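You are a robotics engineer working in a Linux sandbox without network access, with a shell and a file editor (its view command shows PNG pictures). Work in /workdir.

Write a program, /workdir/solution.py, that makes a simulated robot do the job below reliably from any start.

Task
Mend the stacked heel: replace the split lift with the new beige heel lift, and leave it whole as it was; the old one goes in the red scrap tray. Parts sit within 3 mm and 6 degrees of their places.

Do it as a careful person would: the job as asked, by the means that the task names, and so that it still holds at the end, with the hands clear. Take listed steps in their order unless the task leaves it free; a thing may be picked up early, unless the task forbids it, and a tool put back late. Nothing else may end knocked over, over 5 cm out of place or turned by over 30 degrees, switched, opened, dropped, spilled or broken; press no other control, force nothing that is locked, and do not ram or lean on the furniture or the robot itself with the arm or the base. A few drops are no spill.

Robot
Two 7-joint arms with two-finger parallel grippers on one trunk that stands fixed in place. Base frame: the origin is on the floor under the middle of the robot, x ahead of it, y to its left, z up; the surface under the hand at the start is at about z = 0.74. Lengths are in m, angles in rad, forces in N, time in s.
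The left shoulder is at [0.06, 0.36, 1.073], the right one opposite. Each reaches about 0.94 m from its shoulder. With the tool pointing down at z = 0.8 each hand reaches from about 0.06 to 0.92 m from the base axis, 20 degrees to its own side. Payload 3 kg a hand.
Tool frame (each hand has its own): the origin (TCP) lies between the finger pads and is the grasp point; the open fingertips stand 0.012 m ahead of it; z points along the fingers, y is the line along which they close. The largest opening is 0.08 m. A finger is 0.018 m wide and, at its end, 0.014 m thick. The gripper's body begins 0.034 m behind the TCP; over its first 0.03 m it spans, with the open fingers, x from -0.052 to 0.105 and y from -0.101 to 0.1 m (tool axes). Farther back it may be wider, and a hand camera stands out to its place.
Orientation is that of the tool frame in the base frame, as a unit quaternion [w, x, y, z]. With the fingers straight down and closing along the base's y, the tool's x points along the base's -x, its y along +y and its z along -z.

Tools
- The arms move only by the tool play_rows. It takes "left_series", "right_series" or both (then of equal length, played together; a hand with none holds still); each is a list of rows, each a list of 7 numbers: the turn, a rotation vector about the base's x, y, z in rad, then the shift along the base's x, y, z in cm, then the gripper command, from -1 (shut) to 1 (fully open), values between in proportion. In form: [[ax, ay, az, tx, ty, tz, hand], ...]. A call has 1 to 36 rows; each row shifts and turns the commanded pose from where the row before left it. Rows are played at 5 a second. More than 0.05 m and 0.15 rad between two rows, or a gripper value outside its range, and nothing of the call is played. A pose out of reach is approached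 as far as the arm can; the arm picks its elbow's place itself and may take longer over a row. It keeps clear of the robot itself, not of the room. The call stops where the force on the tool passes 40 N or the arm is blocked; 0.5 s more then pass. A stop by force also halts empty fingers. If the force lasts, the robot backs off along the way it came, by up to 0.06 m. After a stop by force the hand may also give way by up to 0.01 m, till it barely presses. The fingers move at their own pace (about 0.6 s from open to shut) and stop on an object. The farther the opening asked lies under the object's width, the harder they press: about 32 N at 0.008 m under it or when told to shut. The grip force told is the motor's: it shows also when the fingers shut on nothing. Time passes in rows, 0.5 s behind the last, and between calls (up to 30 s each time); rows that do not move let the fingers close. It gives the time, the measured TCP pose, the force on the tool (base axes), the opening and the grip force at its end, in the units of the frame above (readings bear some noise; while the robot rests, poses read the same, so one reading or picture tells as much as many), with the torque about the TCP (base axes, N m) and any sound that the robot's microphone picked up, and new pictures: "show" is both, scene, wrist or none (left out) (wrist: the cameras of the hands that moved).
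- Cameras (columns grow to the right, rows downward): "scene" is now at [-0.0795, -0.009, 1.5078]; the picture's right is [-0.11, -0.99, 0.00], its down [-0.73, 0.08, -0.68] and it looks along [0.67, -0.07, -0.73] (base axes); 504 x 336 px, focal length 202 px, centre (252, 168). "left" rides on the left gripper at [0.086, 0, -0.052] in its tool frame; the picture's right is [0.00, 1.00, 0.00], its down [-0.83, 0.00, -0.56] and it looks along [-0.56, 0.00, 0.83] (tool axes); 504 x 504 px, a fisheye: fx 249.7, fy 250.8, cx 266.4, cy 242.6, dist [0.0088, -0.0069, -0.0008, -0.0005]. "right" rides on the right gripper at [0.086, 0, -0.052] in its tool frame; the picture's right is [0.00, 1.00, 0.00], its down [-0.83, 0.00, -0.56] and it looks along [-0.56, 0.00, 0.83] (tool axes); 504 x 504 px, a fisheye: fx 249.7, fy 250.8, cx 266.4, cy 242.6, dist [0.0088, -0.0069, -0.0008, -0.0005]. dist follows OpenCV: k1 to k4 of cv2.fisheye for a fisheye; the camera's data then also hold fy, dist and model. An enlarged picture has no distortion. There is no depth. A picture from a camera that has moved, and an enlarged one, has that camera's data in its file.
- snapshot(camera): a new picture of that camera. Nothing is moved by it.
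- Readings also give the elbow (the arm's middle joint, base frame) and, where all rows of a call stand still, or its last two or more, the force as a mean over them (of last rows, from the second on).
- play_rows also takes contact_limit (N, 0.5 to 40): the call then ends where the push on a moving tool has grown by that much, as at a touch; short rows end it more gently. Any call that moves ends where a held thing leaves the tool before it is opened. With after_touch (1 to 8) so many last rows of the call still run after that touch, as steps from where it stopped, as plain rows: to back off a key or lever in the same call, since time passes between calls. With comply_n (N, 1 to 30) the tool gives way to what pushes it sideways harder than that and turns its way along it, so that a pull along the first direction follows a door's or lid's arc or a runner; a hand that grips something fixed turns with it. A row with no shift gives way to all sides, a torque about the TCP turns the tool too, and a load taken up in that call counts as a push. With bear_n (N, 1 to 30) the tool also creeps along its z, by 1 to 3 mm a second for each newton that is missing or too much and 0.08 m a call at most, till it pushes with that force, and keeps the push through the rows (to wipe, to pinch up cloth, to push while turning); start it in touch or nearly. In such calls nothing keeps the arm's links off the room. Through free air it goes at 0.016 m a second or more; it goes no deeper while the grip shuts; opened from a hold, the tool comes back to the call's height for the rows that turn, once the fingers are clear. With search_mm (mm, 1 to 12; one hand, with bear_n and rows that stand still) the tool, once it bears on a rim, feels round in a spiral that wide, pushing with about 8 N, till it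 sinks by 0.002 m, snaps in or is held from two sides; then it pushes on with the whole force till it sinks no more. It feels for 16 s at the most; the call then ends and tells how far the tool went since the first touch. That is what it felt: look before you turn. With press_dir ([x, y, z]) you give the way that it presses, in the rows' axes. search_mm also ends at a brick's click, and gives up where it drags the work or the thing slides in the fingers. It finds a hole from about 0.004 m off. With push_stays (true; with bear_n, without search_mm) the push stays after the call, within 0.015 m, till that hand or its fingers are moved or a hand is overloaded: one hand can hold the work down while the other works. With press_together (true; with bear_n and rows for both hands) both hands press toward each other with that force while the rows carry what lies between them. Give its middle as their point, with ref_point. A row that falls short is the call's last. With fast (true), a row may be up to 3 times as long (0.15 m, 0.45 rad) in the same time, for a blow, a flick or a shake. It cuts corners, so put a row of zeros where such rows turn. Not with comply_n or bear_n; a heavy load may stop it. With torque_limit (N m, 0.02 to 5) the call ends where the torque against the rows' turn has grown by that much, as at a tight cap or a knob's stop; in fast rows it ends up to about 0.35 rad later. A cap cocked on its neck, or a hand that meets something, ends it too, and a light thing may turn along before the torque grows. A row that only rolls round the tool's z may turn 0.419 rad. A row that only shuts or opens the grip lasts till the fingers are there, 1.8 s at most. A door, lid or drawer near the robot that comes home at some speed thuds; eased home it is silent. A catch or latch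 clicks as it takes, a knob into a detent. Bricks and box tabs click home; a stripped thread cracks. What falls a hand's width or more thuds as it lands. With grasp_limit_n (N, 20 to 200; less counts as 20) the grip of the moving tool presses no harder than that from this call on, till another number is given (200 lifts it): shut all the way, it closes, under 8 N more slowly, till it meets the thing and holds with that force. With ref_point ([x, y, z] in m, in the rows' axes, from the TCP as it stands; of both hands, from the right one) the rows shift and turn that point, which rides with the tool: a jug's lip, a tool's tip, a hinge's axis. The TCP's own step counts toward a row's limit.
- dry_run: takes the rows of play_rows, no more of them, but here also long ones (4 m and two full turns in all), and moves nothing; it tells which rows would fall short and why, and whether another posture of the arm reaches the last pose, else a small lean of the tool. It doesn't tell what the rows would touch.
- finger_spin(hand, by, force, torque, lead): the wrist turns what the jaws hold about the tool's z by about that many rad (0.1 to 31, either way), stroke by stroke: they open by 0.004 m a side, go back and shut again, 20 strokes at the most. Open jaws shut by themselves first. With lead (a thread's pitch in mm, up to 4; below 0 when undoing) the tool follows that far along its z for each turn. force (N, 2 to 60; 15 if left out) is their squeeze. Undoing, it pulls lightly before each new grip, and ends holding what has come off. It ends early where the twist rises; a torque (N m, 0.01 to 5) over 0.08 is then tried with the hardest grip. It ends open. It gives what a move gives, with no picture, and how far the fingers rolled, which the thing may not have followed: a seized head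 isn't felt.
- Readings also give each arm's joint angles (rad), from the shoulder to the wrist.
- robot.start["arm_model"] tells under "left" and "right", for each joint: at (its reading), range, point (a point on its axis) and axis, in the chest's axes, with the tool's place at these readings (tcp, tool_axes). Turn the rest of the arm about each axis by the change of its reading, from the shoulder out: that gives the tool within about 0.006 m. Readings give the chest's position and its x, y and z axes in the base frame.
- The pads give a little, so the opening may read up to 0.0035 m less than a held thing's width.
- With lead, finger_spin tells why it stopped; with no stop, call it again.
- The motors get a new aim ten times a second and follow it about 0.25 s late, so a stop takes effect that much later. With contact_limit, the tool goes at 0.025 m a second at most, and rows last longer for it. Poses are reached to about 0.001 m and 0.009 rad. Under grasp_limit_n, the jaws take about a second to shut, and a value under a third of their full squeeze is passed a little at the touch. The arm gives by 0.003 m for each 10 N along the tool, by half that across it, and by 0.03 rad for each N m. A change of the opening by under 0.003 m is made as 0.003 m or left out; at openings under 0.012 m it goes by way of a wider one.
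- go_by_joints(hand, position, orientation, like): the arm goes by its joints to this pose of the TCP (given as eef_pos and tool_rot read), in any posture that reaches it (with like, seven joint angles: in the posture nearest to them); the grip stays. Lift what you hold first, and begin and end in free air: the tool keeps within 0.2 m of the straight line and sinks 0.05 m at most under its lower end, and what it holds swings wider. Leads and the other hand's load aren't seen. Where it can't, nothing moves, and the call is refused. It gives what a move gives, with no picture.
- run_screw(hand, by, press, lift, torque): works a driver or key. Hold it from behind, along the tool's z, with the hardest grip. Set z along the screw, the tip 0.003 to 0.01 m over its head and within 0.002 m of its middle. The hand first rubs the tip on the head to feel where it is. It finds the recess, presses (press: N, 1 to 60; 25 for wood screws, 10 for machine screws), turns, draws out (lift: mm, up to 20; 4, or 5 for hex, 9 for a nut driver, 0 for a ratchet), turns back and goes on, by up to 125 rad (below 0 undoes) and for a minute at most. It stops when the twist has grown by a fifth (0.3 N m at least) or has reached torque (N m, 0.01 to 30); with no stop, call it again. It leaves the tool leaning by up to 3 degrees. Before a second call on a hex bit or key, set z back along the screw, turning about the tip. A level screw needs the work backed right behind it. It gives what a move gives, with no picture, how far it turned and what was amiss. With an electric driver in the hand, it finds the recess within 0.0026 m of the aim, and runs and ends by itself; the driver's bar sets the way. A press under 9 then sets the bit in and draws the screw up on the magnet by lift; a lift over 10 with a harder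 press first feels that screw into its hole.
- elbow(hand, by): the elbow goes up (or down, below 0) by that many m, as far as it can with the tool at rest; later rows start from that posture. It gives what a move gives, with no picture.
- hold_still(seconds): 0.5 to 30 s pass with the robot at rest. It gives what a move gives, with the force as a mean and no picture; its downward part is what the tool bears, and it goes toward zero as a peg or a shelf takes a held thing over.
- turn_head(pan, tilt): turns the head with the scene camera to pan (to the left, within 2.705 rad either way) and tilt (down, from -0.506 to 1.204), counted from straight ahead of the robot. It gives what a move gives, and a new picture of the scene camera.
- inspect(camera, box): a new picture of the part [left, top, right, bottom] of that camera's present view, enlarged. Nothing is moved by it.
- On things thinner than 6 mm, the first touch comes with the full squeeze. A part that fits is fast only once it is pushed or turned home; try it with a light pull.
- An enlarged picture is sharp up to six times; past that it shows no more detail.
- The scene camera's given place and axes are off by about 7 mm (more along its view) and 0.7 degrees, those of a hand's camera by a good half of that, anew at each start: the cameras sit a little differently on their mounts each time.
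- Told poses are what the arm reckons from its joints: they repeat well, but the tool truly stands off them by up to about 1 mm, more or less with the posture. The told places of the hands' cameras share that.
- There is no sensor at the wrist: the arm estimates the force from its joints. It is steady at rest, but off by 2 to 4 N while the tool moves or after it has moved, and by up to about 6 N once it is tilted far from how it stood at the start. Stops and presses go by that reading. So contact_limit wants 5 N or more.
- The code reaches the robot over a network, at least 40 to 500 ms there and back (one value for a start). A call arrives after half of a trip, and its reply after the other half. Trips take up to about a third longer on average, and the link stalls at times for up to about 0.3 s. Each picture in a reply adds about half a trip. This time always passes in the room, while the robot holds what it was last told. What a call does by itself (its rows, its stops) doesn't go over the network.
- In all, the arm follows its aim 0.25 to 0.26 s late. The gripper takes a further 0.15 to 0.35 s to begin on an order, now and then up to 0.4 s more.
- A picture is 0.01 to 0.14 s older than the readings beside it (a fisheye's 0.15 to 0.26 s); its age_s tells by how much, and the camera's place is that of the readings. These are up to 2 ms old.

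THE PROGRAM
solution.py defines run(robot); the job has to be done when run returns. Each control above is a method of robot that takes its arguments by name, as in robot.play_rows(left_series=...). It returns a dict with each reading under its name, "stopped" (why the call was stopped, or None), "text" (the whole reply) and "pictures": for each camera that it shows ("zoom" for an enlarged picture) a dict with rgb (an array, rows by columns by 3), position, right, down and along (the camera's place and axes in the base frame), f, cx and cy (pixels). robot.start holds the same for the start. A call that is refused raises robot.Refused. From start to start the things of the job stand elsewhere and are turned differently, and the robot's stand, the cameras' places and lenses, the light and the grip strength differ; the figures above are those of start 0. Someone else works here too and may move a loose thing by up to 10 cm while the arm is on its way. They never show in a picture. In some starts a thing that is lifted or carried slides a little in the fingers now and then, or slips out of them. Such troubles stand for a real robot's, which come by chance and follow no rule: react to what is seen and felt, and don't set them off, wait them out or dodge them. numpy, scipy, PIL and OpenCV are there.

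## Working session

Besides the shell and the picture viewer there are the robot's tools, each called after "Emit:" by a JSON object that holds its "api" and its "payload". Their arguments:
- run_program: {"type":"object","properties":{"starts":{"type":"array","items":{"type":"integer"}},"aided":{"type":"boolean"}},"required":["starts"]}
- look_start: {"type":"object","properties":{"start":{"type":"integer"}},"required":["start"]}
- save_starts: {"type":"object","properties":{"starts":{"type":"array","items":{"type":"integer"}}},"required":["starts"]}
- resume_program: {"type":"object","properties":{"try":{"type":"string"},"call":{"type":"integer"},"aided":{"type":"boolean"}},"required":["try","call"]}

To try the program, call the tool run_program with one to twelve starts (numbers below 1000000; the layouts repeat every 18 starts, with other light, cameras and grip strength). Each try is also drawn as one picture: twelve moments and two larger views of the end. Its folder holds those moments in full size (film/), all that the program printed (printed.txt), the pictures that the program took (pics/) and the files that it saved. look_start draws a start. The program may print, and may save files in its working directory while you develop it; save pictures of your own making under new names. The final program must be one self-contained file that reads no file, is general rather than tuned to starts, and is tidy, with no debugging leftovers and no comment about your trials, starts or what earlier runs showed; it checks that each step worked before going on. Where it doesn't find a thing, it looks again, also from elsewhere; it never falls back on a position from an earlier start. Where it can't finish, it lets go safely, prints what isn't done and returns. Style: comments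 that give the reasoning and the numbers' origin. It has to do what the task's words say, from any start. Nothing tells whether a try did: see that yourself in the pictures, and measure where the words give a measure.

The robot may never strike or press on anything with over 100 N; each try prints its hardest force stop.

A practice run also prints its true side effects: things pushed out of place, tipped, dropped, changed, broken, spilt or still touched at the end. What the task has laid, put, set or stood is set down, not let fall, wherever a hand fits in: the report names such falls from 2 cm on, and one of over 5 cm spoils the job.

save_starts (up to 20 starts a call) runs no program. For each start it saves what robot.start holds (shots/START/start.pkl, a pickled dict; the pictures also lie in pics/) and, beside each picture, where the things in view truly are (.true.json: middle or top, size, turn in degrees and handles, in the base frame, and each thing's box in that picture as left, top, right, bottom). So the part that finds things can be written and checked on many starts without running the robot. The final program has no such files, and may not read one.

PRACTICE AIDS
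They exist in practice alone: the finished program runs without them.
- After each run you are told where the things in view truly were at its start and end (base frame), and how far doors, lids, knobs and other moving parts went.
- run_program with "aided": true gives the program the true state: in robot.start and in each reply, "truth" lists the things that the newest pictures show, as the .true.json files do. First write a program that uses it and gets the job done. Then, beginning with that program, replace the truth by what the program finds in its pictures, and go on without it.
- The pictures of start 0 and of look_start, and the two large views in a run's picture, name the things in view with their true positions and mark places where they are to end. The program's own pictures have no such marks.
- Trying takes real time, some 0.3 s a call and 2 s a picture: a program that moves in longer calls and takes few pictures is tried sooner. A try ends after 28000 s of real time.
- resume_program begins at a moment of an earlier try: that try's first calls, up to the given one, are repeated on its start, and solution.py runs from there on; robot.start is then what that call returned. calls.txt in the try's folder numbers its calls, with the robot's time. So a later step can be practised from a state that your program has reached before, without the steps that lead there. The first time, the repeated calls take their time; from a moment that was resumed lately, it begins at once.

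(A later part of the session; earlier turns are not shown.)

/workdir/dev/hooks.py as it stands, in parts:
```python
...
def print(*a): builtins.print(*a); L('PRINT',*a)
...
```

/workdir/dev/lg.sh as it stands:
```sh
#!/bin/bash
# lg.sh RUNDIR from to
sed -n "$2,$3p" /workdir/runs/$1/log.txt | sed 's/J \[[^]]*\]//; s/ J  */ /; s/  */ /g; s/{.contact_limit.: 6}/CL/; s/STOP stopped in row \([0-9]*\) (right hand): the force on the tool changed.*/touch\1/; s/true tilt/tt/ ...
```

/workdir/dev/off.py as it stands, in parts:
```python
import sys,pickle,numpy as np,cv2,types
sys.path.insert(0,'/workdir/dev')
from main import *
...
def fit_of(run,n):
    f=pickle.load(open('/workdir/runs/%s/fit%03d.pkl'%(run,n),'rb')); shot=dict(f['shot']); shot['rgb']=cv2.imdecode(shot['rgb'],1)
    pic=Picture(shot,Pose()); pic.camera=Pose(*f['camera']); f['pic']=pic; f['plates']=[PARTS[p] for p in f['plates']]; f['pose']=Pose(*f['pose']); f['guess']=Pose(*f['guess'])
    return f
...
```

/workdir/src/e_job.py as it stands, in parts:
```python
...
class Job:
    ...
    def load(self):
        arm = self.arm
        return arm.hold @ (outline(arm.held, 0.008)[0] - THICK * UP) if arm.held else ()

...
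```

Emit:
{"api": "run_program", "payload": {"starts": [0,11,12,13,14,15,16,17], "aided": true}}

```text
start 0: the program ran to its end; ended at 456 s after 233 calls; force stops 0; side effects: none; picture: runs/028_start0/film.png
truly, at the start (base frame, m): heel lift middle [0.542, 0.104, 0.744], turned 50.0 degrees; heel lift middle [0.57, 0.02, 0.852], turned 0.0 degrees; heel lift middle [0.57, 0.02, 0.86], turned 0.0 degrees; heel lift middle [0.57, 0.02, 0.868], turned 0.0 degrees; rubber top piece middle [0.57, 0.02, 0.876], turned 0.0 degrees; split lift middle [0.57, 0.02, 0.844], turned 0.0 degrees; red scrap tray top [0.79, -0.13, 0.744], turned 0.0 degrees; heel leaflet middle [0.574, 0.298, 0.873], turned 11.0 degrees; scrap tray middle [0.79, -0.13, 0.755], turned 0.0 degrees
truly, at the end (base frame, m): heel lift middle [0.57, 0.02, 0.844], turned 0.0 degrees; heel lift middle [0.57, 0.02, 0.852], turned 1.0 degrees; heel lift middle [0.57, 0.019, 0.86], turned 0.0 degrees; heel lift middle [0.569, 0.02, 0.868], turned 0.0 degrees; rubber top piece middle [0.57, 0.02, 0.876], turned 1.0 degrees; split lift middle [0.791, -0.13, 0.748], turned 78.0 degrees; red scrap tray top [0.79, -0.13, 0.744], turned 0.0 degrees; heel leaflet middle [0.574, 0.298, 0.873], turned 11.0 degrees; scrap tray middle [0.79, -0.13, 0.755], turned 0.0 degrees
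The heel is mended and the split lift lies in the scrap tray.

start 11: the program ran to its end; ended at 515 s after 275 calls; force stops 0; side effects: none; picture: runs/028_start11/film.png
truly, at the start (base frame, m): heel lift middle [0.519, 0.158, 0.744], turned -84.0 degrees; heel lift middle [0.62, 0.07, 0.852], turned 0.0 degrees; heel lift middle [0.62, 0.07, 0.86], turned 0.0 degrees; heel lift middle [0.62, 0.07, 0.868], turned 0.0 degrees; rubber top piece middle [0.62, 0.07, 0.876], turned 0.0 degrees; split lift middle [0.62, 0.07, 0.844], turned 0.0 degrees; red scrap tray top [0.84, -0.08, 0.744], turned 0.0 degrees; heel leaflet middle [0.686, 0.343, 0.873], turned 3.0 degrees; scrap tray middle [0.84, -0.08, 0.755], turned 0.0 degrees
truly, at the end (base frame, m): heel lift middle [0.62, 0.071, 0.844], turned 0.0 degrees; heel lift middle [0.621, 0.07, 0.852], turned -3.0 degrees; heel lift middle [0.621, 0.071, 0.86], turned 0.0 degrees; heel lift middle [0.62, 0.07, 0.868], turned 0.0 degrees; rubber top piece middle [0.62, 0.07, 0.876], turned 0.0 degrees; split lift middle [0.84, -0.075, 0.748], turned 78.0 degrees; red scrap tray top [0.84, -0.08, 0.744], turned 0.0 degrees; heel leaflet middle [0.686, 0.343, 0.873], turned 3.0 degrees; scrap tray middle [0.84, -0.08, 0.755], turned 0.0 degrees
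The new beige lift slipped out of the fingers.
The new beige lift slipped out of the fingers.
The brown lift slipped out of the fingers.
The heel is mended and the split lift lies in the scrap tray.

start 12: the program ran to its end; ended at 398 s after 208 calls; force stops 0; side effects: none; picture: runs/028_start12/film.png
truly, at the start (base frame, m): heel lift middle [0.436, -0.006, 0.744], turned 41.0 degrees; heel lift middle [0.57, 0.02, 0.852], turned 0.0 degrees; heel lift middle [0.57, 0.02, 0.86], turned 0.0 degrees; heel lift middle [0.57, 0.02, 0.868], turned 0.0 degrees; rubber top piece middle [0.57, 0.02, 0.876], turned 0.0 degrees; split lift middle [0.57, 0.02, 0.844], turned 0.0 degrees; red scrap tray top [0.79, -0.13, 0.744], turned 0.0 degrees; heel leaflet middle [0.492, 0.279, 0.873], turned 8.0 degrees; scrap tray middle [0.79, -0.13, 0.755], turned 0.0 degrees
truly, at the end (base frame, m): heel lift middle [0.57, 0.02, 0.844], turned -1.0 degrees; heel lift middle [0.57, 0.02, 0.852], turned 1.0 degrees; heel lift middle [0.57, 0.02, 0.86], turned 1.0 degrees; heel lift middle [0.57, 0.02, 0.868], turned 1.0 degrees; rubber top piece middle [0.57, 0.02, 0.876], turned 0.0 degrees; split lift middle [0.792, -0.128, 0.748], turned 78.0 degrees; red scrap tray top [0.79, -0.13, 0.744], turned 0.0 degrees; heel leaflet middle [0.492, 0.279, 0.873], turned 8.0 degrees; scrap tray middle [0.79, -0.13, 0.755], turned 0.0 degrees
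The heel is mended and the split lift lies in the scrap tray.

start 13: the program ran to its end; ended at 484 s after 234 calls; force stops 0; side effects: none; picture: runs/028_start13/film.png
truly, at the start (base frame, m): heel lift middle [0.469, -0.103, 0.744], turned -24.0 degrees; heel lift middle [0.62, 0.02, 0.852], turned 0.0 degrees; heel lift middle [0.62, 0.02, 0.86], turned 0.0 degrees; heel lift middle [0.62, 0.02, 0.868], turned 0.0 degrees; rubber top piece middle [0.62, 0.02, 0.876], turned 0.0 degrees; split lift middle [0.62, 0.02, 0.844], turned 0.0 degrees; red scrap tray top [0.84, -0.13, 0.744], turned 0.0 degrees; heel leaflet middle [0.578, 0.265, 0.873], turned -16.0 degrees; scrap tray middle [0.84, -0.13, 0.755], turned 0.0 degrees
truly, at the end (base frame, m): heel lift middle [0.62, 0.02, 0.844], turned 0.0 degrees; heel lift middle [0.62, 0.02, 0.852], turned 0.0 degrees; heel lift middle [0.621, 0.021, 0.86], turned 0.0 degrees; heel lift middle [0.62, 0.02, 0.868], turned 0.0 degrees; rubber top piece middle [0.62, 0.02, 0.876], turned 0.0 degrees; split lift middle [0.86, -0.132, 0.748], turned 80.0 degrees; red scrap tray top [0.835, -0.128, 0.744], turned 0.0 degrees; heel leaflet middle [0.578, 0.265, 0.873], turned -16.0 degrees; scrap tray middle [0.835, -0.128, 0.755], turned 0.0 degrees
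The heel is mended and the split lift lies in the scrap tray.

start 14: the program ran to its end; ended at 444 s after 210 calls; force stops 0; side effects: none; picture: runs/028_start14/film.png
truly, at the start (base frame, m): heel lift middle [0.373, 0.123, 0.744], turned 61.0 degrees; heel lift middle [0.57, 0.12, 0.852], turned 0.0 degrees; heel lift middle [0.57, 0.12, 0.86], turned 0.0 degrees; heel lift middle [0.57, 0.12, 0.868], turned 0.0 degrees; rubber top piece middle [0.57, 0.12, 0.876], turned 0.0 degrees; split lift middle [0.57, 0.12, 0.844], turned 0.0 degrees; red scrap tray top [0.79, -0.03, 0.744], turned 0.0 degrees; heel leaflet middle [0.653, 0.372, 0.873], turned -17.0 degrees; scrap tray middle [0.79, -0.03, 0.755], turned 0.0 degrees
truly, at the end (base frame, m): heel lift middle [0.57, 0.12, 0.844], turned 0.0 degrees; heel lift middle [0.57, 0.121, 0.852], turned 0.0 degrees; heel lift middle [0.571, 0.121, 0.86], turned 0.0 degrees; heel lift middle [0.57, 0.12, 0.868], turned 0.0 degrees; rubber top piece middle [0.57, 0.12, 0.876], turned 0.0 degrees; split lift middle [0.789, -0.028, 0.748], turned 77.0 degrees; red scrap tray top [0.79, -0.03, 0.744], turned 0.0 degrees; heel leaflet middle [0.653, 0.372, 0.873], turned -17.0 degrees; scrap tray middle [0.79, -0.03, 0.755], turned 0.0 degrees
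The heel is mended and the split lift lies in the scrap tray.

start 15: the program ran to its end; ended at 564 s after 278 calls; force stops 0; side effects: none; picture: runs/028_start15/film.png
truly, at the start (base frame, m): heel lift middle [0.63, -0.032, 0.744], turned -137.0 degrees; heel lift middle [0.62, 0.07, 0.852], turned 0.0 degrees; heel lift middle [0.62, 0.07, 0.86], turned 0.0 degrees; heel lift middle [0.62, 0.07, 0.868], turned 0.0 degrees; rubber top piece middle [0.62, 0.07, 0.876], turned 0.0 degrees; split lift middle [0.62, 0.07, 0.844], turned 0.0 degrees; red scrap tray top [0.84, -0.08, 0.744], turned 0.0 degrees; heel leaflet middle [0.685, 0.359, 0.873], turned 8.0 degrees
truly, at the end (base frame, m): heel lift middle [0.62, 0.07, 0.844], turned 0.0 degrees; heel lift middle [0.62, 0.07, 0.852], turned 0.0 degrees; heel lift middle [0.62, 0.07, 0.86], turned 1.0 degrees; heel lift middle [0.62, 0.07, 0.868], turned 1.0 degrees; rubber top piece middle [0.62, 0.07, 0.876], turned 0.0 degrees; split lift middle [0.84, -0.077, 0.748], turned 77.0 degrees; red scrap tray top [0.835, -0.079, 0.744], turned 0.0 degrees; heel leaflet middle [0.685, 0.359, 0.873], turned 8.0 degrees; scrap tray middle [0.835, -0.079, 0.755], turned 0.0 degrees
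The brown lift slipped out of the fingers.
The cream lift slipped out of the fingers.
The heel is mended and the split lift lies in the scrap tray.

start 16: the program ran to its end; ended at 424 s after 208 calls; force stops 0; side effects: none; picture: runs/028_start16/film.png
truly, at the start (base frame, m): heel lift middle [0.426, 0.004, 0.744], turned -154.0 degrees; heel lift middle [0.57, 0.02, 0.852], turned 0.0 degrees; heel lift middle [0.57, 0.02, 0.86], turned 0.0 degrees; heel lift middle [0.57, 0.02, 0.868], turned 0.0 degrees; rubber top piece middle [0.57, 0.02, 0.876], turned 0.0 degrees; split lift middle [0.57, 0.02, 0.844], turned 0.0 degrees; red scrap tray top [0.79, -0.13, 0.744], turned 0.0 degrees; heel leaflet middle [0.694, 0.268, 0.873], turned -11.0 degrees
truly, at the end (base frame, m): heel lift middle [0.571, 0.021, 0.844], turned 0.0 degrees; heel lift middle [0.57, 0.02, 0.852], turned 0.0 degrees; heel lift middle [0.57, 0.02, 0.86], turned 0.0 degrees; heel lift middle [0.57, 0.021, 0.868], turned 0.0 degrees; rubber top piece middle [0.57, 0.02, 0.876], turned 0.0 degrees; split lift middle [0.793, -0.127, 0.748], turned 78.0 degrees; red scrap tray top [0.79, -0.13, 0.744], turned 0.0 degrees; heel leaflet middle [0.694, 0.268, 0.873], turned -11.0 degrees; scrap tray middle [0.79, -0.13, 0.755], turned 0.0 degrees
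The heel is mended and the split lift lies in the scrap tray.

start 17: the program ran to its end; ended at 498 s after 261 calls; force stops 0; side effects: none; picture: runs/028_start17/film.png
truly, at the start (base frame, m): heel lift middle [0.474, 0.087, 0.744], turned 168.0 degrees; heel lift middle [0.57, 0.02, 0.852], turned 0.0 degrees; heel lift middle [0.57, 0.02, 0.86], turned 0.0 degrees; heel lift middle [0.57, 0.02, 0.868], turned 0.0 degrees; rubber top piece middle [0.57, 0.02, 0.876], turned 0.0 degrees; split lift middle [0.57, 0.02, 0.844], turned 0.0 degrees; red scrap tray top [0.79, -0.13, 0.744], turned 0.0 degrees; heel leaflet middle [0.639, 0.298, 0.873], turned 4.0 degrees; scrap tray middle [0.79, -0.13, 0.755], turned 0.0 degrees
truly, at the end (base frame, m): heel lift middle [0.57, 0.021, 0.844], turned 0.0 degrees; heel lift middle [0.57, 0.02, 0.852], turned 0.0 degrees; heel lift middle [0.57, 0.02, 0.86], turned 0.0 degrees; heel lift middle [0.57, 0.02, 0.868], turned -1.0 degrees; rubber top piece middle [0.57, 0.02, 0.876], turned 0.0 degrees; split lift middle [0.792, -0.129, 0.748], turned 78.0 degrees; red scrap tray top [0.79, -0.13, 0.744], turned 0.0 degrees; heel leaflet middle [0.639, 0.298, 0.873], turned 4.0 degrees; scrap tray middle [0.79, -0.13, 0.755], turned 0.0 degrees
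The brown lift isn't where it was.
The red lift slipped out of the fingers.
The heel is mended and the split lift lies in the scrap tray.
```

```bash
cd /workdir; python3 dev/summ.py 028; n=$(grep -n ">scrap" runs/028_start13/log.txt | head -1 | cut -d: -f1); dev/lg.sh 028_start13 $n $((n+62))
```

```text
028_start0 ['END calls 233 t 456.1'] OK UNCA0.57 FLAT0.83 ON_P0.67 IN_H0.48 SEAT0.82 SLID0.76
     213:drag
     224:search
     268:thread=F
028_start11 ['END calls 275 t 515.4'] OK UNCA0.61 FLAT0.33 ON_P0.63 SEAT0.46 ASKE0.92 IN_H0.70
     235:The new beige lift slipped out of the fingers.
     238:search
     270:The new beige lift slipped out of the fingers.
     277:is_seated=F
     278:search
     322:thread=F
     371:The brown lift slipped out of the fingers.
     378:is_seated=F
     379:search
     445:SPIRAL
     445:STOP  stopped in row 2 (right hand): it sank and bears again, or is held fr
028_start12 ['END calls 208 t 398.1'] OK UNCA0.57 FLAT0.78 ON_P0.57 IN_H0.65 SEAT0.78
028_start13 ['END calls 234 t 483.8'] OK UNCA0.60 FLAT0.88 ON_P0.64 IN_H0.66 SEAT0.80
     268:SPIRAL
     300:SPIRAL
     300:STOP  stopped in row 2 (right hand): it sank and bears again, or is held fr
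     315:thread=F
     400:SPIRAL
     400:STOP  stopped in row 2 (right hand): it sank and bears again, or is held fr
028_start14 ['END calls 210 t 443.5'] OK UNCA0.60 FLAT0.87 ON_P0.67 IN_H0.69 SEAT0.80
028_start15 ['END calls 278 t 563.4'] OK UNCA0.62 FLAT0.75 ON_P0.61 IN_H0.49 SLID0.79 SEAT0.81
     245:thread=F
     295:The brown lift slipped out of the fingers.
     302:is_seated=F
     303:search
     369:SPIRAL
     375:The cream lift slipped out of the fingers.
     378:search
     420:thread=F
028_start16 ['END calls 208 t 423.5'] OK UNCA0.54 FLAT0.80 ON_P0.67 IN_H0.64 SEAT0.74
028_start17 ['END calls 261 t 497.5'] OK UNCA0.59 FLAT0.32 ON_P0.69 IN_H0.59 SEAT0.62 ASKE0.40 SLID0.73
     240:thread=F
     281:The brown lift isn't where it was.
     282:search
     374:The red lift slipped out of the fingers.
     381:is_seated=F
     382:search
     424:thread=F
 >scrap split lift
 >way_into_tray
 >tray_place
 dry right hand would fall short: row 3, 4 (row 3: the arm is stretched; short by 0.017 m and 0.07 rad; no clear posture reaches the last pose from here)
 dry right hand would fall short: row 5 (row 5: the arm is stretched; short by 0.02 m and 0.0 rad; no clear posture reaches the last pose from here; it doe
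 dry every row is in reach
 <tray_place T(0.8416 -0.1302 0.7654 y78 t12)
 <way_into_tray (T(0.6916 -0.1302 0.8014 y78 t12), T(0.8416 -0.1302 0.8014 y78 t12), T(0.8416 -0.1302 0.7654 y78 t12))
 #101 t205.9 r 15 T(0.6921 -0.1298 0.9002 y78 t12) w0.0560 F [-2.3, 0.0, 0.5] 
 >look_at_tray
 >find_tray
 >find_border
 <find_border (P(0.8415 -0.1282 0.7405 y-0.0 t0.0), 0.9979458)
 <find_tray P(0.8415 -0.1282 0.7405 y-0.0 t0.0)
 <look_at_tray True
 >way_into_tray
 >tray_place
 dry right hand would fall short: row 1, 2 (row 1: the arm is stretched; short by 0.009 m and 0.017 rad; no clear posture reaches the last pose from here)
 dry right hand would fall short: row 2 (row 2: the arm is stretched; short by 0.013 m and 0.0 rad; no clear posture reaches the last pose from here; it do
 dry every row is in reach
 <tray_place T(0.8403 -0.1286 0.7654 y78 t12)
 <way_into_tray (T(0.6903 -0.1286 0.8014 y78 t12), T(0.8403 -0.1286 0.8014 y78 t12), T(0.8403 -0.1286 0.7654 y78 t12))
 #106 t210.8 r 6 T(0.6901 -0.1282 0.8021 y78 t12) w0.0560 F [-1.1, 0.4, -0.6] 
 #107 t213.6 r 10 T(0.8408 -0.1290 0.8013 y78 t12) w0.0560 F [-1.8, -0.3, -0.6] 
 >set_down split lift T(0.8403 -0.1286 0.7654 y78 t12)
 #108 t215.3 r 5 T(0.8397 -0.1285 0.7770 y78 t12) w0.0560 F [-1.4, -0.2, -0.3] 
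 #109 t219.7 r 19 CL T(0.8408 -0.1288 0.7650 y78 t11) w0.0560 F [-1.0, 0.4, -0.5] touch18
 #110 t221.3 r 1 T(0.8407 -0.1288 0.7655 y78 t11) w0.0630 F [-1.0, -0.4, 0.4] 
 #111 t223.4 r 7 T(0.8408 -0.1290 0.8098 y78 t11) w0.0630 F [-0.7, 0.7, 0.7] 
 >measure split lift P(0.8419 -0.1284 0.7592 y77.9 t0.0)
 FIT016 split lift 1 ['FLAT'] P(0.8610 -0.1319 0.7525 y79.5 t0.1) q0.97 err [1. 0.1 0.5] yaw -0.5 tt 0 tint [-0.11 -0.25 -0.67]
 <measure P(0.8610 -0.1319 0.7525 y79.5 t0.1)
 #113 t226.0 r 5 T(0.8404 -0.1290 0.8853 y78 t12) w0.0630 F [-1.1, -0.6, 0.1] 
 >look_at_tray
 >find_tray
 >find_border
 <find_border (P(0.8352 -0.1262 0.7405 y-0.0 t0.0), 0.99296886)
 <find_tray P(0.8352 -0.1262 0.7405 y-0.0 t0.0)
 <look_at_tray True
 <scrap True
>transfer new beige lift 
 >pick_up new beige lift
 >plan_grasp new beige lift P(0.4704 -0.1031 0.7485 y-24.6 t0.0)
 dry every row is in reach
 <plan_grasp G(T(0.0000 0.0000 0.0060 y0 t0) o0.070)
 #116 t227.8 r 1 T(0.8405 -0.1289 0.8850 y78 t12) w0.0700 F [-1.0, -0.7, 0.0] 
 #117 t232.2 r 18 T(0.4708 -0.1030 0.8006 y-25 t0) w0.0700 F [-1.5, -0.7, -0.9] 
 >measure new beige lift P(0.4704 -0.1031 0.7485 y-24.6 t0.0)
 FIT017 new beige lift 1 ['FLAT'] P(0.4692 -0.1031 0.7485 y-24.2 t0.1) q0.88 err [ 0.2 -0.1 0.5] yaw -0.2 tt 0 tint [ 0.06 0.02 -0.29]
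 <measure P(0.4692 -0.1031 0.7485 y-24.2 t0.1)
 #119 t235.2 r 6 T(0.4687 -0.1031 0.7704 y-24 t0) w0.0700 F [-0.5, 0.3, 0.1] 
 #120 t238.4 r 12 CL T(0.4696 -0.1035 0.7548 y-24 t0) w0.0700 F [-1.8, 0.3, 1.4] 
 >close_on new beige lift P(0.4692 -0.1031 0.7485 y-24.2 t0.1) 0.0564
 #121 t240.3 r 1 T(0.4697 -0.1035 0.7549 y-24 t0) w0.0556 F [-1.7, 0.3, 1.5] 
 <close_on True
 #122 t242.4 r 7 T(0.4692 -0.1031 0.7995 y-24 t0) w0.0556 F [-1.1, -0.6, 0.3] 
 >thread new beige lift
 #123 t246.0 r 13 T(0.6211 0.0203 0.9054 y0 t0) w0.0556 F [-0.9, 0.2, -0.1] 
 >look_in_hand
 FIT018 new beige lift 1 ['IN_HAND'] P(0.6207 0.0201 0.8987 y0.3 t0.5) q0.80 err [0.7 0. 0.7] yaw 0.3 tt 0 truehold [ 1.1 -0.2 1.4] tint [ 0.07 0.09 -1.16]
 <look_in_hand True
 #125 t248.0 r 3 T(0.6213 0.0203 0.9004 y0 t0) w0.0556 F [-1.2, 0.4, 0.2] 
 #126 t255.7 r 36 CL T(0.6209 0.0202 0.8551 y0 t0) w0.0556 F [-0.9, -0.3, 0.0] touch35
```

```bash
cd /workdir; grep -E "FIT.*(ON_PINS|UNCAL)|<calibrated" runs/028_start13/log.txt | sed 's/  */ /g' | cut -c1-170; dev/lg.sh 028_start13 261 316 220; dev/lg.sh 028_start13 393 405 220
```

```text
 FIT001 rubber top piece 5 ['UNCALIBRATED'] P(0.6204 0.0221 0.8830 y-0.0 t0.1) q0.66 err [0.4 2.1 3. ] yaw -0.0 true tilt 0 tint [-0.15 -0.3 -0.84]
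 FIT002 rubber top piece 5 ['UNCALIBRATED'] P(0.6201 0.0219 0.8834 y0.1 t0.1) q0.60 err [0.1 1.9 3.4] yaw 0.1 true tilt 0 tint [-0.15 -0.3 -0.89]
 FIT003 rubber top piece 5 ['UNCALIBRATED'] P(0.6178 0.0204 0.8823 y-0.4 t0.0) q0.78 err [-2.2 0.3 2.3] yaw -0.4 true tilt 0 tint [-0.12 -0.24 -1.76]
 FIT004 rubber top piece 5 ['UNCALIBRATED'] P(0.6225 0.0224 0.8830 y-0.4 t0.1) q0.70 err [2.5 2.4 3. ] yaw -0.4 true tilt 0 tint [-0.14 -0.28 -1.14]
 FIT005 rubber top piece 5 ['UNCALIBRATED'] P(0.6202 0.0232 0.8826 y0.0 t0.0) q0.63 err [0.2 3.2 2.6] yaw 0.0 true tilt 0 tint [-0.13 -0.26 -1.57]
 <calibrated (P(-0.0044 -0.0004 0.0021 y-0.4 t0.6), P(0.6207 0.0200 0.8806 y0.2 t0.0), 0.8259)
 <calibrated (P(-0.0044 -0.0005 0.0022 y-0.4 t0.6), P(0.6207 0.0200 0.8805 y0.2 t0.0), 0.8259)
 FIT007 rubber top piece 5 ['ON_PINS'] P(0.6207 0.0202 0.8805 y0.3 t0.0) q0.64 err [0.7 0.2 0.5] yaw 0.3 true tilt 0 tint [-0.12 -0.24 -1.81]
 FIT009 red lift 4 ['ON_PINS'] P(0.6205 0.0202 0.8724 y0.2 t0.0) q0.79 err [0.5 0.2 0.4] yaw 0.2 true tilt 0 tint [ 0.41 -0.18 -1.56]
 FIT011 cream lift 3 ['ON_PINS'] P(0.6204 0.0204 0.8644 y0.4 t0.0) q0.72 err [ 0.4 -0.6 0.4] yaw 0.4 true tilt 0 tint [-0.07 -0.08 -0.82]
 FIT013 brown lift 2 ['ON_PINS'] P(0.6205 0.0201 0.8565 y0.3 t0.0) q0.76 err [0.5 0.1 0.5] yaw 0.3 true tilt 0 tint [ 0.1 -0.08 -1.67]
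 FIT015 split lift 1 ['ON_PINS'] P(0.6204 0.0202 0.8484 y0.2 t0.0) q0.86 err [0.4 0.2 0.4] yaw 0.2 true tilt 0 tint [-0.11 -0.22 -1.33]
 >thread brown lift
 #140 t281.0 r 14 T(0.6209 0.0201 0.9044 y1 t0) w0.0525 F [-0.3, 0.0, 0.0] 
 >look_in_hand
 FIT021 brown lift 1 ['IN_HAND'] P(0.6204 0.0199 0.8985 y0.3 t0.3) q0.79 err [ 0.4 -0.1 0.5] yaw 0.3 tt 0 truehold [ 0.9 -0.1 0.4] tint [ 0.09 -0.11 -1.6 ]
 <look_in_hand True
 #142 t283.1 r 3 T(0.6206 0.0201 0.8996 y1 t0) w0.0525 F [-1.3, 0.6, -0.1] 
 #143 t285.9 r 30 CL T(0.6209 0.0209 0.8897 y1 t0) w0.0525 F [-1.0, 0.4, 1.1] touch10
 #144 t304.9 r 2 {'bear_n': 8, 'search_mm': 4} T(0.6199 0.0197 0.8614 y-0 t1) w0.0525 F [3.3, 8.0, 4.4] since the first touch: [-0.001, -0.0011, -0.0007] chest position: [0.0001, 0.0001, 1.0729] chest axes: [[1.0, 0.0, -
 #145 t306.6 r 1 T(0.6200 0.0197 0.8613 y-0 t1) w0.0648 F [-1.1, 0.1, 0.2] 
 #146 t308.8 r 7 T(0.6181 0.0159 0.9007 y-0 t1) w0.0648 F [-0.6, -0.2, -1.0] 
 >is_seated brown lift
 #147 t310.1 r 1 T(0.6182 0.0159 0.9006 y-0 t1) w0.0794 F [-0.6, -0.2, -1.0] 
 #148 t311.4 r 3 T(0.6103 0.0198 0.9128 y0 t0) w0.0794 F [-0.1, -0.5, -0.2] 
 FIT022 brown lift 1 [] P(0.6200 0.0197 0.8566 y0.1 t0.1) q0.82 err [ 0. -0.3 0.6] yaw 0.1 tt 0 tint [ 0.01 -0.21 -0.7 ]
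 <is_seated True
 <thread True
>transfer cream lift 
 >pick_up cream lift
 >plan_grasp cream lift P(0.5357 -0.1703 0.7484 y0.3 t0.1)
 dry every row is in reach
 <plan_grasp G(T(0.0000 0.0000 0.0060 y0 t0) o0.063)
 #151 t313.6 r 1 T(0.6104 0.0198 0.9127 y0 t0) w0.0637 F [0.0, -0.5, -0.2] 
 #152 t316.8 r 12 T(0.5355 -0.1707 0.7995 y0 t0) w0.0637 F [-0.3, 0.6, 0.9] 
 >measure cream lift P(0.5357 -0.1703 0.7484 y0.3 t0.1)
 FIT023 cream lift 1 ['FLAT'] P(0.5357 -0.1700 0.7485 y0.2 t0.1) q0.92 err [ 0.7 -0. 0.5] yaw 0.2 tt 0 tint [-0.09 -0.12 -0.13]
 <measure P(0.5357 -0.1700 0.7485 y0.2 t0.1)
 #154 t319.5 r 6 T(0.5361 -0.1699 0.7707 y0 t0) w0.0637 F [-0.5, 0.2, 2.0] 
 #155 t322.4 r 11 CL T(0.5357 -0.1694 0.7538 y0 t0) w0.0637 F [-1.5, -0.1, 0.4] 
 >close_on cream lift P(0.5357 -0.1700 0.7485 y0.2 t0.1) 0.0492
 #156 t324.3 r 1 T(0.5357 -0.1694 0.7538 y0 t0) w0.0493 F [-1.5, 0.0, 0.4] 
 <close_on True
 #157 t326.5 r 7 T(0.5356 -0.1696 0.7995 y0 t0) w0.0493 F [0.0, 0.5, -0.2] 
 >thread cream lift
 #158 t330.0 r 13 T(0.6207 0.0200 0.9040 y0 t0) w0.0493 F [-1.0, 0.1, -0.6] 
 >look_in_hand
 FIT024 cream lift 1 ['IN_HAND'] P(0.6201 0.0197 0.8984 y0.3 t0.2) q0.86 err [ 0.2 -0.3 0.4] yaw 0.3 tt 0 truehold [ 0.8 0. -0. ] tint [-0.07 -0.09 -0.88]
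 <look_in_hand True
 #160 t331.9 r 3 T(0.6205 0.0208 0.8993 y0 t0) w0.0493 F [-1.8, 0.4, 0.3] 
 #161 t337.1 r 25 CL T(0.6212 0.0208 0.8731 y0 t0) w0.0490 F [-1.3, -0.2, -0.7] touch22
 #162 t343.9 r 2 {'bear_n': 8, 'search_mm': 4} T(0.6213 0.0198 0.8729 y0 t0) w0.0490 F [0.3, 0.1, 0.9] STOP stopped in row 2 (right hand): it sank and bears again, or is held from two sides; the commanded pose is now t .
 #163 t347.2 r 13 T(0.6211 0.0198 0.9046 y0 t0) w0.0490 F [-0.7, 0.1, -0.6] 
 >park cream lift
 >parking_place
 <parking_place T(0.5213 -0.1397 0.7541 y0 t0)
 #164 t350.7 r 13 T(0.5213 -0.1408 0.7987 y0 t0) w0.0490 F [-0.4, 0.3, 0.3] 
 >set_down cream lift T(0.5213 -0.1397 0.7541 y0 t0)
 #165 t352.9 r 7 T(0.5214 -0.1392 0.7667 y-0 t1) w0.0490 F [-0.6, -0.2, 0.6] 
 #166 t355.8 r 19 CL T(0.5212 -0.1393 0.7567 y-0 t0) w0.0490 F [-1.1, 0.8, 0.1] touch11
 #167 t357.5 r 1 T(0.5213 -0.1393 0.7567 y-0 t0) w0.0560 F [-1.0, 0.8, 0.3] 
 #168 t359.7 r 7 T(0.5212 -0.1398 0.8018 y-0 t0) w0.0560 F [-1.0, 0.3, 0.6] 
 >measure cream lift P(0.5206 -0.1396 0.7511 y-0.0 t0.0)
 FIT025 cream lift 1 ['FLAT'] P(0.5211 -0.1395 0.7485 y0.1 t0.1) q0.93 err [ 1.1 -0.5 0.5] yaw 0.1 tt 0 tint [-0.09 -0.12 -0.11]
 <measure P(0.5211 -0.1395 0.7485 y0.1 t0.1)
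 <park True
 <thread False
 >pick_up cream lift
 >thread rubber top piece
 #212 t439.9 r 13 T(0.6209 0.0197 0.9062 y0 t0) w0.0427 F [-1.7, -0.4, -0.9] 
 >look_in_hand
 FIT033 rubber top piece 1 ['IN_HAND'] P(0.6201 0.0195 0.8999 y-0.1 t0.6) q0.70 err [ 0.1 -0.5 0.9] yaw -0.1 tt 0 truehold [0.9 0.3 1.2] tint [-0.12 -0.26 -1.87]
 <look_in_hand True
 #214 t441.9 r 3 T(0.6206 0.0210 0.9005 y0 t1) w0.0427 F [-1.3, -0.6, 0.3] 
 #215 t444.6 r 14 CL T(0.6217 0.0200 0.8908 y1 t1) w0.0427 F [-0.9, -0.6, 0.8] touch10
 #216 t450.5 r 2 {'bear_n': 8, 'search_mm': 4} T(0.6207 0.0199 0.8889 y0 t1) w0.0427 F [-1.3, 1.4, 1.3] STOP stopped in row 2 (right hand): it sank and bears again, or is held from two sides; the commanded pose is now t 
 #217 t452.8 r 8 {'bear_n': 25} T(0.6211 0.0203 0.8872 y0 t2) w0.0427 F [-9.0, -1.6, 24.2] snap 
 #218 t455.1 r 1 T(0.6211 0.0202 0.8871 y0 t1) w0.0549 F [-0.2, 0.5, -0.2] 
 #219 t456.6 r 4 T(0.6208 0.0196 0.8916 y0 t2) w0.0549 F [0.0, -0.3, -1.0] 
 >is_seated rubber top piece
 #220 t458.0 r 1 T(0.6208 0.0196 0.8916 y0 t2) w0.0798 F [0.0, -0.3, -1.1] 
```

```bash
cd /workdir; grep -E "#1[2-6][0-9] " runs/028_start13/log.txt | grep -E "J \[" | sed 's/  */ /g; s/STOP.*//; s/{.contact_limit.: 6}/CL/' | cut -c1-150; echo;  grep -E "#1[2-6][0-9] " runs/028_start12/log.txt | grep -E "J \[" | sed 's/  */ /g; s/STOP.*//; s/{.contact_limit.: 6}/CL/' | cut -c1-150; sed -n 144,147p runs/028_start13/calls.txt | cut -c1-600
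```

```text
 #120 t238.4 r 12 CL T(0.4696 -0.1035 0.7548 y-24 t0) w0.0700 F [-1.8, 0.3, 1.4] J [0.6, 0.5, -0.0, 2.4, 0.0, 0.2, 1.0] 
 #123 t246.0 r 13 T(0.6211 0.0203 0.9054 y0 t0) w0.0556 F [-0.9, 0.2, -0.1] J [0.6, 0.6, 0.0, 1.7, -0.0, 0.9, 0.6] 
 #126 t255.7 r 36 CL T(0.6209 0.0202 0.8551 y0 t0) w0.0556 F [-0.9, -0.3, 0.0] J [0.6, 0.7, 0.0, 1.7, -0.0, 0.8, 0.6] 
 #134 t267.2 r 12 T(0.4605 0.1298 0.7997 y58 t0) w0.0668 F [-0.9, -1.3, -0.1] J [0.7, 0.7, 0.2, 1.9, -0.2, 0.6, 0.0] 
 #137 t273.0 r 12 CL T(0.4610 0.1296 0.7545 y58 t0) w0.0668 F [-0.6, 0.9, 0.8] J [0.7, 0.8, 0.2, 1.8, -0.3, 0.6, 0.0] 
 #140 t281.0 r 14 T(0.6209 0.0201 0.9044 y1 t0) w0.0525 F [-0.3, 0.0, 0.0] J [0.5, 0.6, 0.1, 1.7, -0.0, 0.9, 0.6] 
 #143 t285.9 r 30 CL T(0.6209 0.0209 0.8897 y1 t0) w0.0525 F [-1.0, 0.4, 1.1] J [0.5, 0.6, 0.1, 1.7, -0.0, 0.8, 0.6] 
 #152 t316.8 r 12 T(0.5355 -0.1707 0.7995 y0 t0) w0.0637 F [-0.3, 0.6, 0.9] J [0.4, 0.4, 0.0, 2.3, -0.0, 0.4, 0.4] 
 #155 t322.4 r 11 CL T(0.5357 -0.1694 0.7538 y0 t0) w0.0637 F [-1.5, -0.1, 0.4] J [0.4, 0.5, 0.0, 2.3, -0.0, 0.3, 0.4] 
 #158 t330.0 r 13 T(0.6207 0.0200 0.9040 y0 t0) w0.0493 F [-1.0, 0.1, -0.6] J [0.5, 0.6, 0.1, 1.7, -0.1, 0.9, 0.6] 
 #161 t337.1 r 25 CL T(0.6212 0.0208 0.8731 y0 t0) w0.0490 F [-1.3, -0.2, -0.7] J [0.5, 0.6, 0.1, 1.7, -0.1, 0.8, 0.6] 
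 #163 t347.2 r 13 T(0.6211 0.0198 0.9046 y0 t0) w0.0490 F [-0.7, 0.1, -0.6] J [0.5, 0.6, 0.1, 1.7, -0.1, 0.9, 0.6] 
 #164 t350.7 r 13 T(0.5213 -0.1408 0.7987 y0 t0) w0.0490 F [-0.4, 0.3, 0.3] J [0.4, 0.4, 0.0, 2.3, -0.0, 0.4, 0.5] 
 #166 t355.8 r 19 CL T(0.5212 -0.1393 0.7567 y-0 t0) w0.0490 F [-1.1, 0.8, 0.1] J [0.4, 0.5, 0.0, 2.3, -0.0, 0.3, 0.5] 

 #122 t243.9 r 36 CL T(0.5690 0.0203 0.8537 y1 t0) w0.0560 F [-0.9, 1.2, -0.4] J [0.5, 0.6, 0.2, 1.9, -0.1, 0.7, 0.7] 
 #130 t255.4 r 11 T(0.3808 -0.1118 0.7992 y0 t0) w0.0669 F [0.3, 0.0, -1.6] J [0.5, 0.2, 0.1, 2.7, -0.2, 0.2, 0.8] 
 #133 t260.9 r 11 CL T(0.3808 -0.1118 0.7539 y0 t0) w0.0669 F [-0.6, 0.1, -1.4] J [0.5, 0.4, 0.1, 2.6, -0.2, 0.1, 0.8] 
 #136 t268.4 r 14 T(0.5700 0.0187 0.9046 y0 t0) w0.0524 F [-1.1, 2.5, -0.6] J [0.5, 0.5, 0.2, 1.9, -0.1, 0.8, 0.7] 
 #139 t276.8 r 30 CL T(0.5702 0.0203 0.8619 y1 t0) w0.0524 F [-2.7, 0.8, -0.5] J [0.5, 0.5, 0.2, 1.9, -0.1, 0.7, 0.7] 
 #147 t287.5 r 10 T(0.3662 0.0536 0.7982 y0 t0) w0.0630 F [0.9, 1.2, 0.0] J [0.7, 0.4, 0.2, 2.3, -0.2, 0.4, 1.1] 
 #150 t293.1 r 12 CL T(0.3653 0.0534 0.7530 y1 t0) w0.0630 F [0.4, 0.9, -0.8] J [0.7, 0.5, 0.2, 2.3, -0.3, 0.3, 1.1] 
 #153 t300.6 r 13 T(0.5695 0.0195 0.9036 y1 t0) w0.0490 F [-1.1, 1.8, -1.7] J [0.5, 0.5, 0.2, 1.9, -0.1, 0.8, 0.7] 
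 #156 t308.2 r 25 CL T(0.5692 0.0200 0.8689 y1 t1) w0.0490 F [0.7, 0.4, 4.7] J [0.5, 0.5, 0.2, 1.9, -0.1, 0.7, 0.7] 
 #164 t319.5 r 11 T(0.4711 -0.1386 0.7984 y1 t0) w0.0599 F [-0.4, 0.6, 0.3] J [0.4, 0.3, 0.1, 2.5, -0.1, 0.3, 0.6] 
 #167 t324.9 r 11 CL T(0.4719 -0.1393 0.7529 y1 t0) w0.0599 F [-0.8, -0.1, -0.3] J [0.4, 0.5, 0.1, 2.5, -0.2, 0.2, 0.6] 
144 304.9 s play_rows
145 306.6 s play_rows
146 308.8 s play_rows
147 310.1 s play_rows
```

```bash
cd /workdir; for r in 028_start11 028_start15 028_start17; do echo == $r; grep -nE -B3 -A14 "PRINT.*slipped" runs/$r/log.txt | grep -E "left the tool|STOP|PRINT|FIT|<measure|>search" | sed 's/J \[[^]]*\]//; s/  */ /g; s/{.contact_limit.: 6}/CL/; s/tint.*//' | cut -c1-230; done
```

```text
== 028_start11
234- #123 t238.8 r 22 T(0.4483 0.1520 0.8401 y-156 t1) w0.0000 F [-1.4, -0.2, 0.7] STOP stopped in row 18 (right hand): the held thing left the tool; the commanded pose is now the measured one 
235:PRINT The new beige lift slipped out of the fingers.
238- >search new beige lift [0.4483 0.152 0.8401]
269- #137 t267.0 r 13 T(0.6092 0.0754 0.9036 y1 t0) w0.0000 F [-1.3, -0.3, -0.9] STOP stopped in row 11 (right hand): the held thing left the tool; the commanded pose is now the measured one thud 
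270:PRINT The new beige lift slipped out of the fingers.
276- FIT020 new beige lift 1 [] P(0.6146 0.0710 0.8462 y-0.0 t0.1) q0.46 err [ 59.6 -70. 91.2] yaw -101.0 true tilt 165 
278- >search new beige lift [0.6092 0.0754 0.9036]
370- #185 t355.2 r 13 T(0.5845 0.0510 0.9038 y0 t1) w0.0000 F [-1.5, -0.4, 0.0] STOP stopped in row 10 (right hand): the held thing left the tool; the commanded pose is now the measured one thud 
371:PRINT The brown lift slipped out of the fingers.
377- FIT030 brown lift 1 [] P(0.6130 0.0712 0.8545 y-0.4 t0.2) q0.80 err [101. 32.2 106.5] yaw -2.4 true tilt 0 
379- >search brown lift [0.5845 0.051 0.9038]
== 028_start15
294- #155 t315.9 r 13 T(0.5962 0.0296 0.9031 y0 t0) w0.0000 F [0.5, -0.5, 0.3] STOP stopped in row 10 (right hand): the held thing left the tool; the commanded pose is now the measured one thud 
295:PRINT The brown lift slipped out of the fingers.
301- FIT024 brown lift 1 [] P(0.6144 0.0694 0.8539 y0.5 t0.1) q0.81 
303- >search brown lift [0.5962 0.0296 0.9031]
374- #195 t408.6 r 15 T(0.6214 -0.0239 0.9297 y0 t0) w0.0000 F [-1.6, -0.6, 1.0] STOP stopped in row 5 (right hand): the held thing left the tool; the commanded pose is now the measured one thud 
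375:PRINT The cream lift slipped out of the fingers.
378- >search cream lift [ 0.6214 -0.0239 0.9297]
389- FIT031 cream lift 1 ['FLAT'] P(0.6086 -0.0155 0.7474 y92.5 t0.0) q0.97 
== 028_start17
373- #192 t378.0 r 13 T(0.5257 0.0167 0.9031 y0 t0) w0.0000 F [-0.9, 0.0, 0.7] STOP stopped in row 10 (right hand): the held thing left the tool; the commanded pose is now the measured one thud 
374:PRINT The red lift slipped out of the fingers.
380- FIT032 red lift 1 [] P(0.5645 0.0195 0.8699 y0.4 t0.1) q0.62 err [ 75.5 3.5 121.9] yaw -0.6 true tilt 0 
382- >search red lift [0.5257 0.0167 0.9031]
```

```bash
cd /workdir; grep -E "FIT.*new beige" runs/028_start11/log.txt | sed 's/  */ /g' | cut -c1-170; cat > /tmp/v.py <<'EOF'
import sys; sys.path.insert(0,'/workdir/dev')
from off import *
run=sys.argv[1]; ims=[]
for n in map(int,sys.argv[2:]):
    f=fit_of(run,n); im=cv2.cvtColor(f['pic'].shot['rgb'],cv2.COLOR_RGB2BGR); im=cv2.resize(im,(400,400),interpolation=cv2.INTER_AREA)
    cv2.putText(im,str(n),(5,20),0,0.7,(0,255,0),2); ims.append(im)
while len(ims)%min(3,len(ims)): ims.append(ims[0]*0)
k=min(3,len(ims)); cv2.imwrite('/tmp/v.png',np.vstack([np.hstack(ims[i:i+k]) for i in range(0,len(ims),k)]))
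EOF
cp /tmp/v.py dev/v.py
```

```text
 FIT006 new beige lift 1 ['FLAT'] P(0.5197 0.1594 0.7480 y-84.2 t0.1) q0.87 err [ 0.7 1.4 -0. ] yaw -0.2 true tilt 0 tint [ 0.01 0.06 -0. ]
 FIT017 new beige lift 1 ['FLAT'] P(0.5187 0.1587 0.7479 y-84.2 t0.0) q0.94 err [-0.3 0.7 -0.1] yaw -0.2 true tilt 0 tint [ 0.1 0.13 -0.71]
 FIT018 new beige lift 1 ['FLAT'] P(0.4508 0.1571 0.7479 y16.4 t0.0) q0.94 err [-0.1 1.1 -0.1] yaw -0.6 true tilt 0 tint [ 0.03 0. -0.11]
 FIT019 new beige lift 1 ['FLAT'] P(0.4504 0.1563 0.7479 y16.4 t0.0) q0.88 err [-0.6 0.3 -0.1] yaw -0.6 true tilt 0 tint [ 0.04 0.03 -0.33]
 FIT020 new beige lift 1 [] P(0.6146 0.0710 0.8462 y-0.0 t0.1) q0.46 err [ 59.6 -70. 91.2] yaw -101.0 true tilt 165 tint [ 0.02 -0.13 -0.43]
 FIT021 new beige lift 1 ['FLAT'] P(0.5552 0.1446 0.7479 y102.4 t0.0) q0.33 err [ 0.2 3.6 -7.1] yaw 1.4 true tilt 165 tint [ 0.08 0.16 -0.29]
 FIT022 new beige lift 1 ['ASKEW'] P(0.5555 0.1428 0.7553 y101.2 t13.7) q0.97 err [0.7 0.9 0.4] yaw 0.2 true tilt 165 tint [ 0.08 0.15 -0.29]
 FIT023 new beige lift 1 ['FLAT'] P(0.5547 0.1443 0.7479 y101.5 t0.0) q0.33 err [-0.3 3.3 -7.1] yaw 0.5 true tilt 165 tint [ 0.06 0.14 -0.16]
 FIT024 new beige lift 1 ['ASKEW'] P(0.5548 0.1428 0.7548 y101.4 t13.9) q0.92 err [ 0. 0.9 -0.1] yaw 0.4 true tilt 165 tint [ 0.07 0.14 -0.16]
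 FIT025 new beige lift 1 ['FLAT'] P(0.4432 0.1510 0.7479 y28.1 t0.0) q0.93 err [-0.8 1. -0.1] yaw 0.1 true tilt 180 tint [ 0.08 0.1 -0.36]
 FIT026 new beige lift 1 ['FLAT'] P(0.4429 0.1507 0.7479 y28.1 t0.0) q0.93 err [-1.1 0.7 -0.1] yaw 0.1 true tilt 180 tint [ 0.05 0.07 -0.17]
 FIT027 new beige lift 1 ['IN_HAND'] P(0.6190 0.0709 0.8992 y0.2 t0.3) q0.85 err [-1. -0.1 -0.8] yaw 0.2 true tilt 180 truehold [-0.6 0.5 -0.7] tint [ 0.09 0.09 -1.06]
 FIT028 new beige lift 1 [] P(0.6190 0.0710 0.8479 y-0.3 t0.1) q0.89 err [-1. -0. -0.1] yaw -0.3 true tilt 180 tint [ 0.04 0.01 -0.14]
```

```bash
cd /workdir; python3 dev/v.py 028_start11 17 18 19 22 25 26
```

```text
(no output)
```

View /tmp/v.png

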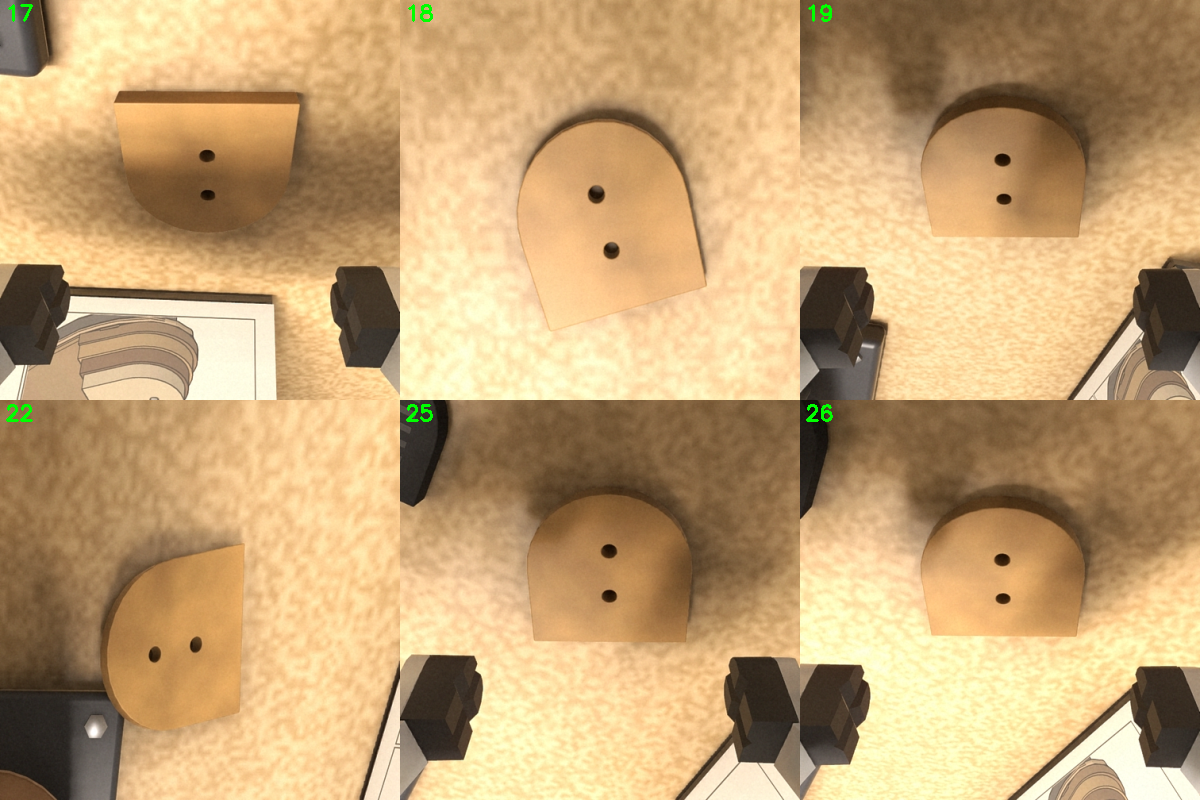

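```bash
cd /workdir; python3 -c "
import pickle,numpy as np
s=pickle.load(open('shots/0/start.pkl','rb'))
m=s['arm_model']
for h in m:
    print(h, {k:v for k,v in m[h].items() if k!='joints'} if isinstance(m[h],dict) else m[h])
    for j in m[h].get('joints',[]): print(j)
"; grep -E "FIT.*top piece 1" runs/028_start1[126]/log.txt | sed 's/  */ /g' | cut -c1-120
```

```text
left {'at': [0.17715, -0.10647, 0.10612, 2.04518, 0.011, 1.20148, 0.27873], 'range': [[-2.86234, 2.86234], [-1.72788, 1.72788], [-2.86234, 2.86234], [0.10472, 3.03687], [-2.86234, 2.86234], [-0.57596, 3.12414], [-3.64774, 2.07694]], 'point': [[0.06, 0.36, 0.0], [0.06, 0.36, 0.0], [0.0269, 0.3659, 0.3142], [0.1057, 0.3429, 0.3229], [0.4784, 0.2354, 0.2616], [0.4784, 0.2354, 0.2616], [0.5632, 0.2113, 0.1547]], 'axis': [[0.0, 0.0, -1.0], [0.1762, 0.9844, 0.0], [0.1047, -0.0187, -0.9943], [0.2789, 0.9603, 0.0113], [-0.897, 0.2563, 0.3601], [0.2751, 0.9614, 0.001], [-0.0012, -0.0007, 1.0]], 'slides': [False, False, False, False, False, False, False], 'tcp': [0.5633, 0.2114, 0.0547], 'tool_axes': [[-1.0, -0.0001, -0.0012], [-0.0001, 1.0, 0.0007], [0.0012, 0.0007, -1.0]]}
right {'at': [0.25831, -0.14696, 0.1035, 2.27835, 0.0178, 1.00705, 0.35099], 'range': [[-2.86234, 2.86234], [-1.72788, 1.72788], [-2.86234, 2.86234], [0.10472, 3.03687], [-2.86234, 2.86234], [-0.57596, 3.12414], [-3.64774, 2.07694]], 'point': [[0.06, -0.36, 0.0], [0.06, -0.36, 0.0], [0.0153, -0.3718, 0.3126], [0.0916, -0.3428, 0.3246], [0.4375, -0.2146, 0.19], [0.4375, -0.2146, 0.19], [0.5204, -0.1842, 0.0832]], 'axis': [[0.0, 0.0, 1.0], [-0.2554, 0.9668, 0.0], [-0.1415, -0.0374, 0.9892], [-0.3528, 0.9356, -0.0151], [0.7948, 0.2911, -0.5324], [-0.3439, 0.939, 0.0], [0.0021, 0.0008, -1.0]], 'slides': [False, False, False, False, False, False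, False], 'tcp': [0.5206, -0.1841, -0.0168], 'tool_axes': [[-1.0, -0.0001, -0.0021], [-0.0001, 1.0, 0.0008], [0.0021, 0.0008, -1.0]]}
runs/028_start11/log.txt: FIT008 rubber top piece 1 ['FLAT'] P(0.4297 0.0618 0.7478 y0.1 t0.1) q0.97 err [-0.3 0.8 -0.2]
runs/028_start11/log.txt: FIT041 rubber top piece 1 ['FLAT'] P(0.4294 0.0619 0.7477 y0.0 t0.1) q0.97 err [-0.6 0.9 -0.3]
runs/028_start11/log.txt: FIT042 rubber top piece 1 ['IN_HAND'] P(0.6191 0.0709 0.8991 y-0.1 t0.2) q0.73 err [-0.9 0.9 -
runs/028_start11/log.txt: FIT043 rubber top piece 1 [] P(0.6200 0.0704 0.8798 y-0.0 t0.1) q0.88 err [ 0. 0.4 -0.2] yaw -
runs/028_start12/log.txt: FIT008 rubber top piece 1 ['FLAT'] P(0.5756 -0.1715 0.7473 y1.2 t0.1) q0.87 err [ 0.6 -1.5 -0.
runs/028_start12/log.txt: FIT029 rubber top piece 1 ['FLAT'] P(0.5756 -0.1716 0.7473 y1.3 t0.1) q0.90 err [ 0.6 -1.6 -0.
runs/028_start12/log.txt: FIT030 rubber top piece 1 ['IN_HAND'] P(0.5699 0.0196 0.8982 y1.4 t1.0) q0.65 err [-0.2 -0.4 -
runs/028_start12/log.txt: FIT031 rubber top piece 1 [] P(0.5710 0.0195 0.8793 y0.5 t0.2) q0.91 err [ 1. -0.5 -0.7] yaw 0
runs/028_start16/log.txt: FIT008 rubber top piece 1 ['FLAT'] P(0.5759 -0.1685 0.7476 y0.4 t0.1) q0.94 err [ 0.9 0.5 -0.4
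runs/028_start16/log.txt: FIT029 rubber top piece 1 ['FLAT'] P(0.5758 -0.1684 0.7475 y0.5 t0.1) q0.95 err [ 0.8 0.6 -0.5
runs/028_start16/log.txt: FIT030 rubber top piece 1 ['IN_HAND'] P(0.5700 0.0214 0.8983 y0.8 t0.9) q0.69 err [-0.1 0.4 -0
runs/028_start16/log.txt: FIT031 rubber top piece 1 [] P(0.5712 0.0212 0.8794 y0.4 t0.2) q0.84 err [ 1.2 1.2 -0.6] yaw 0
```

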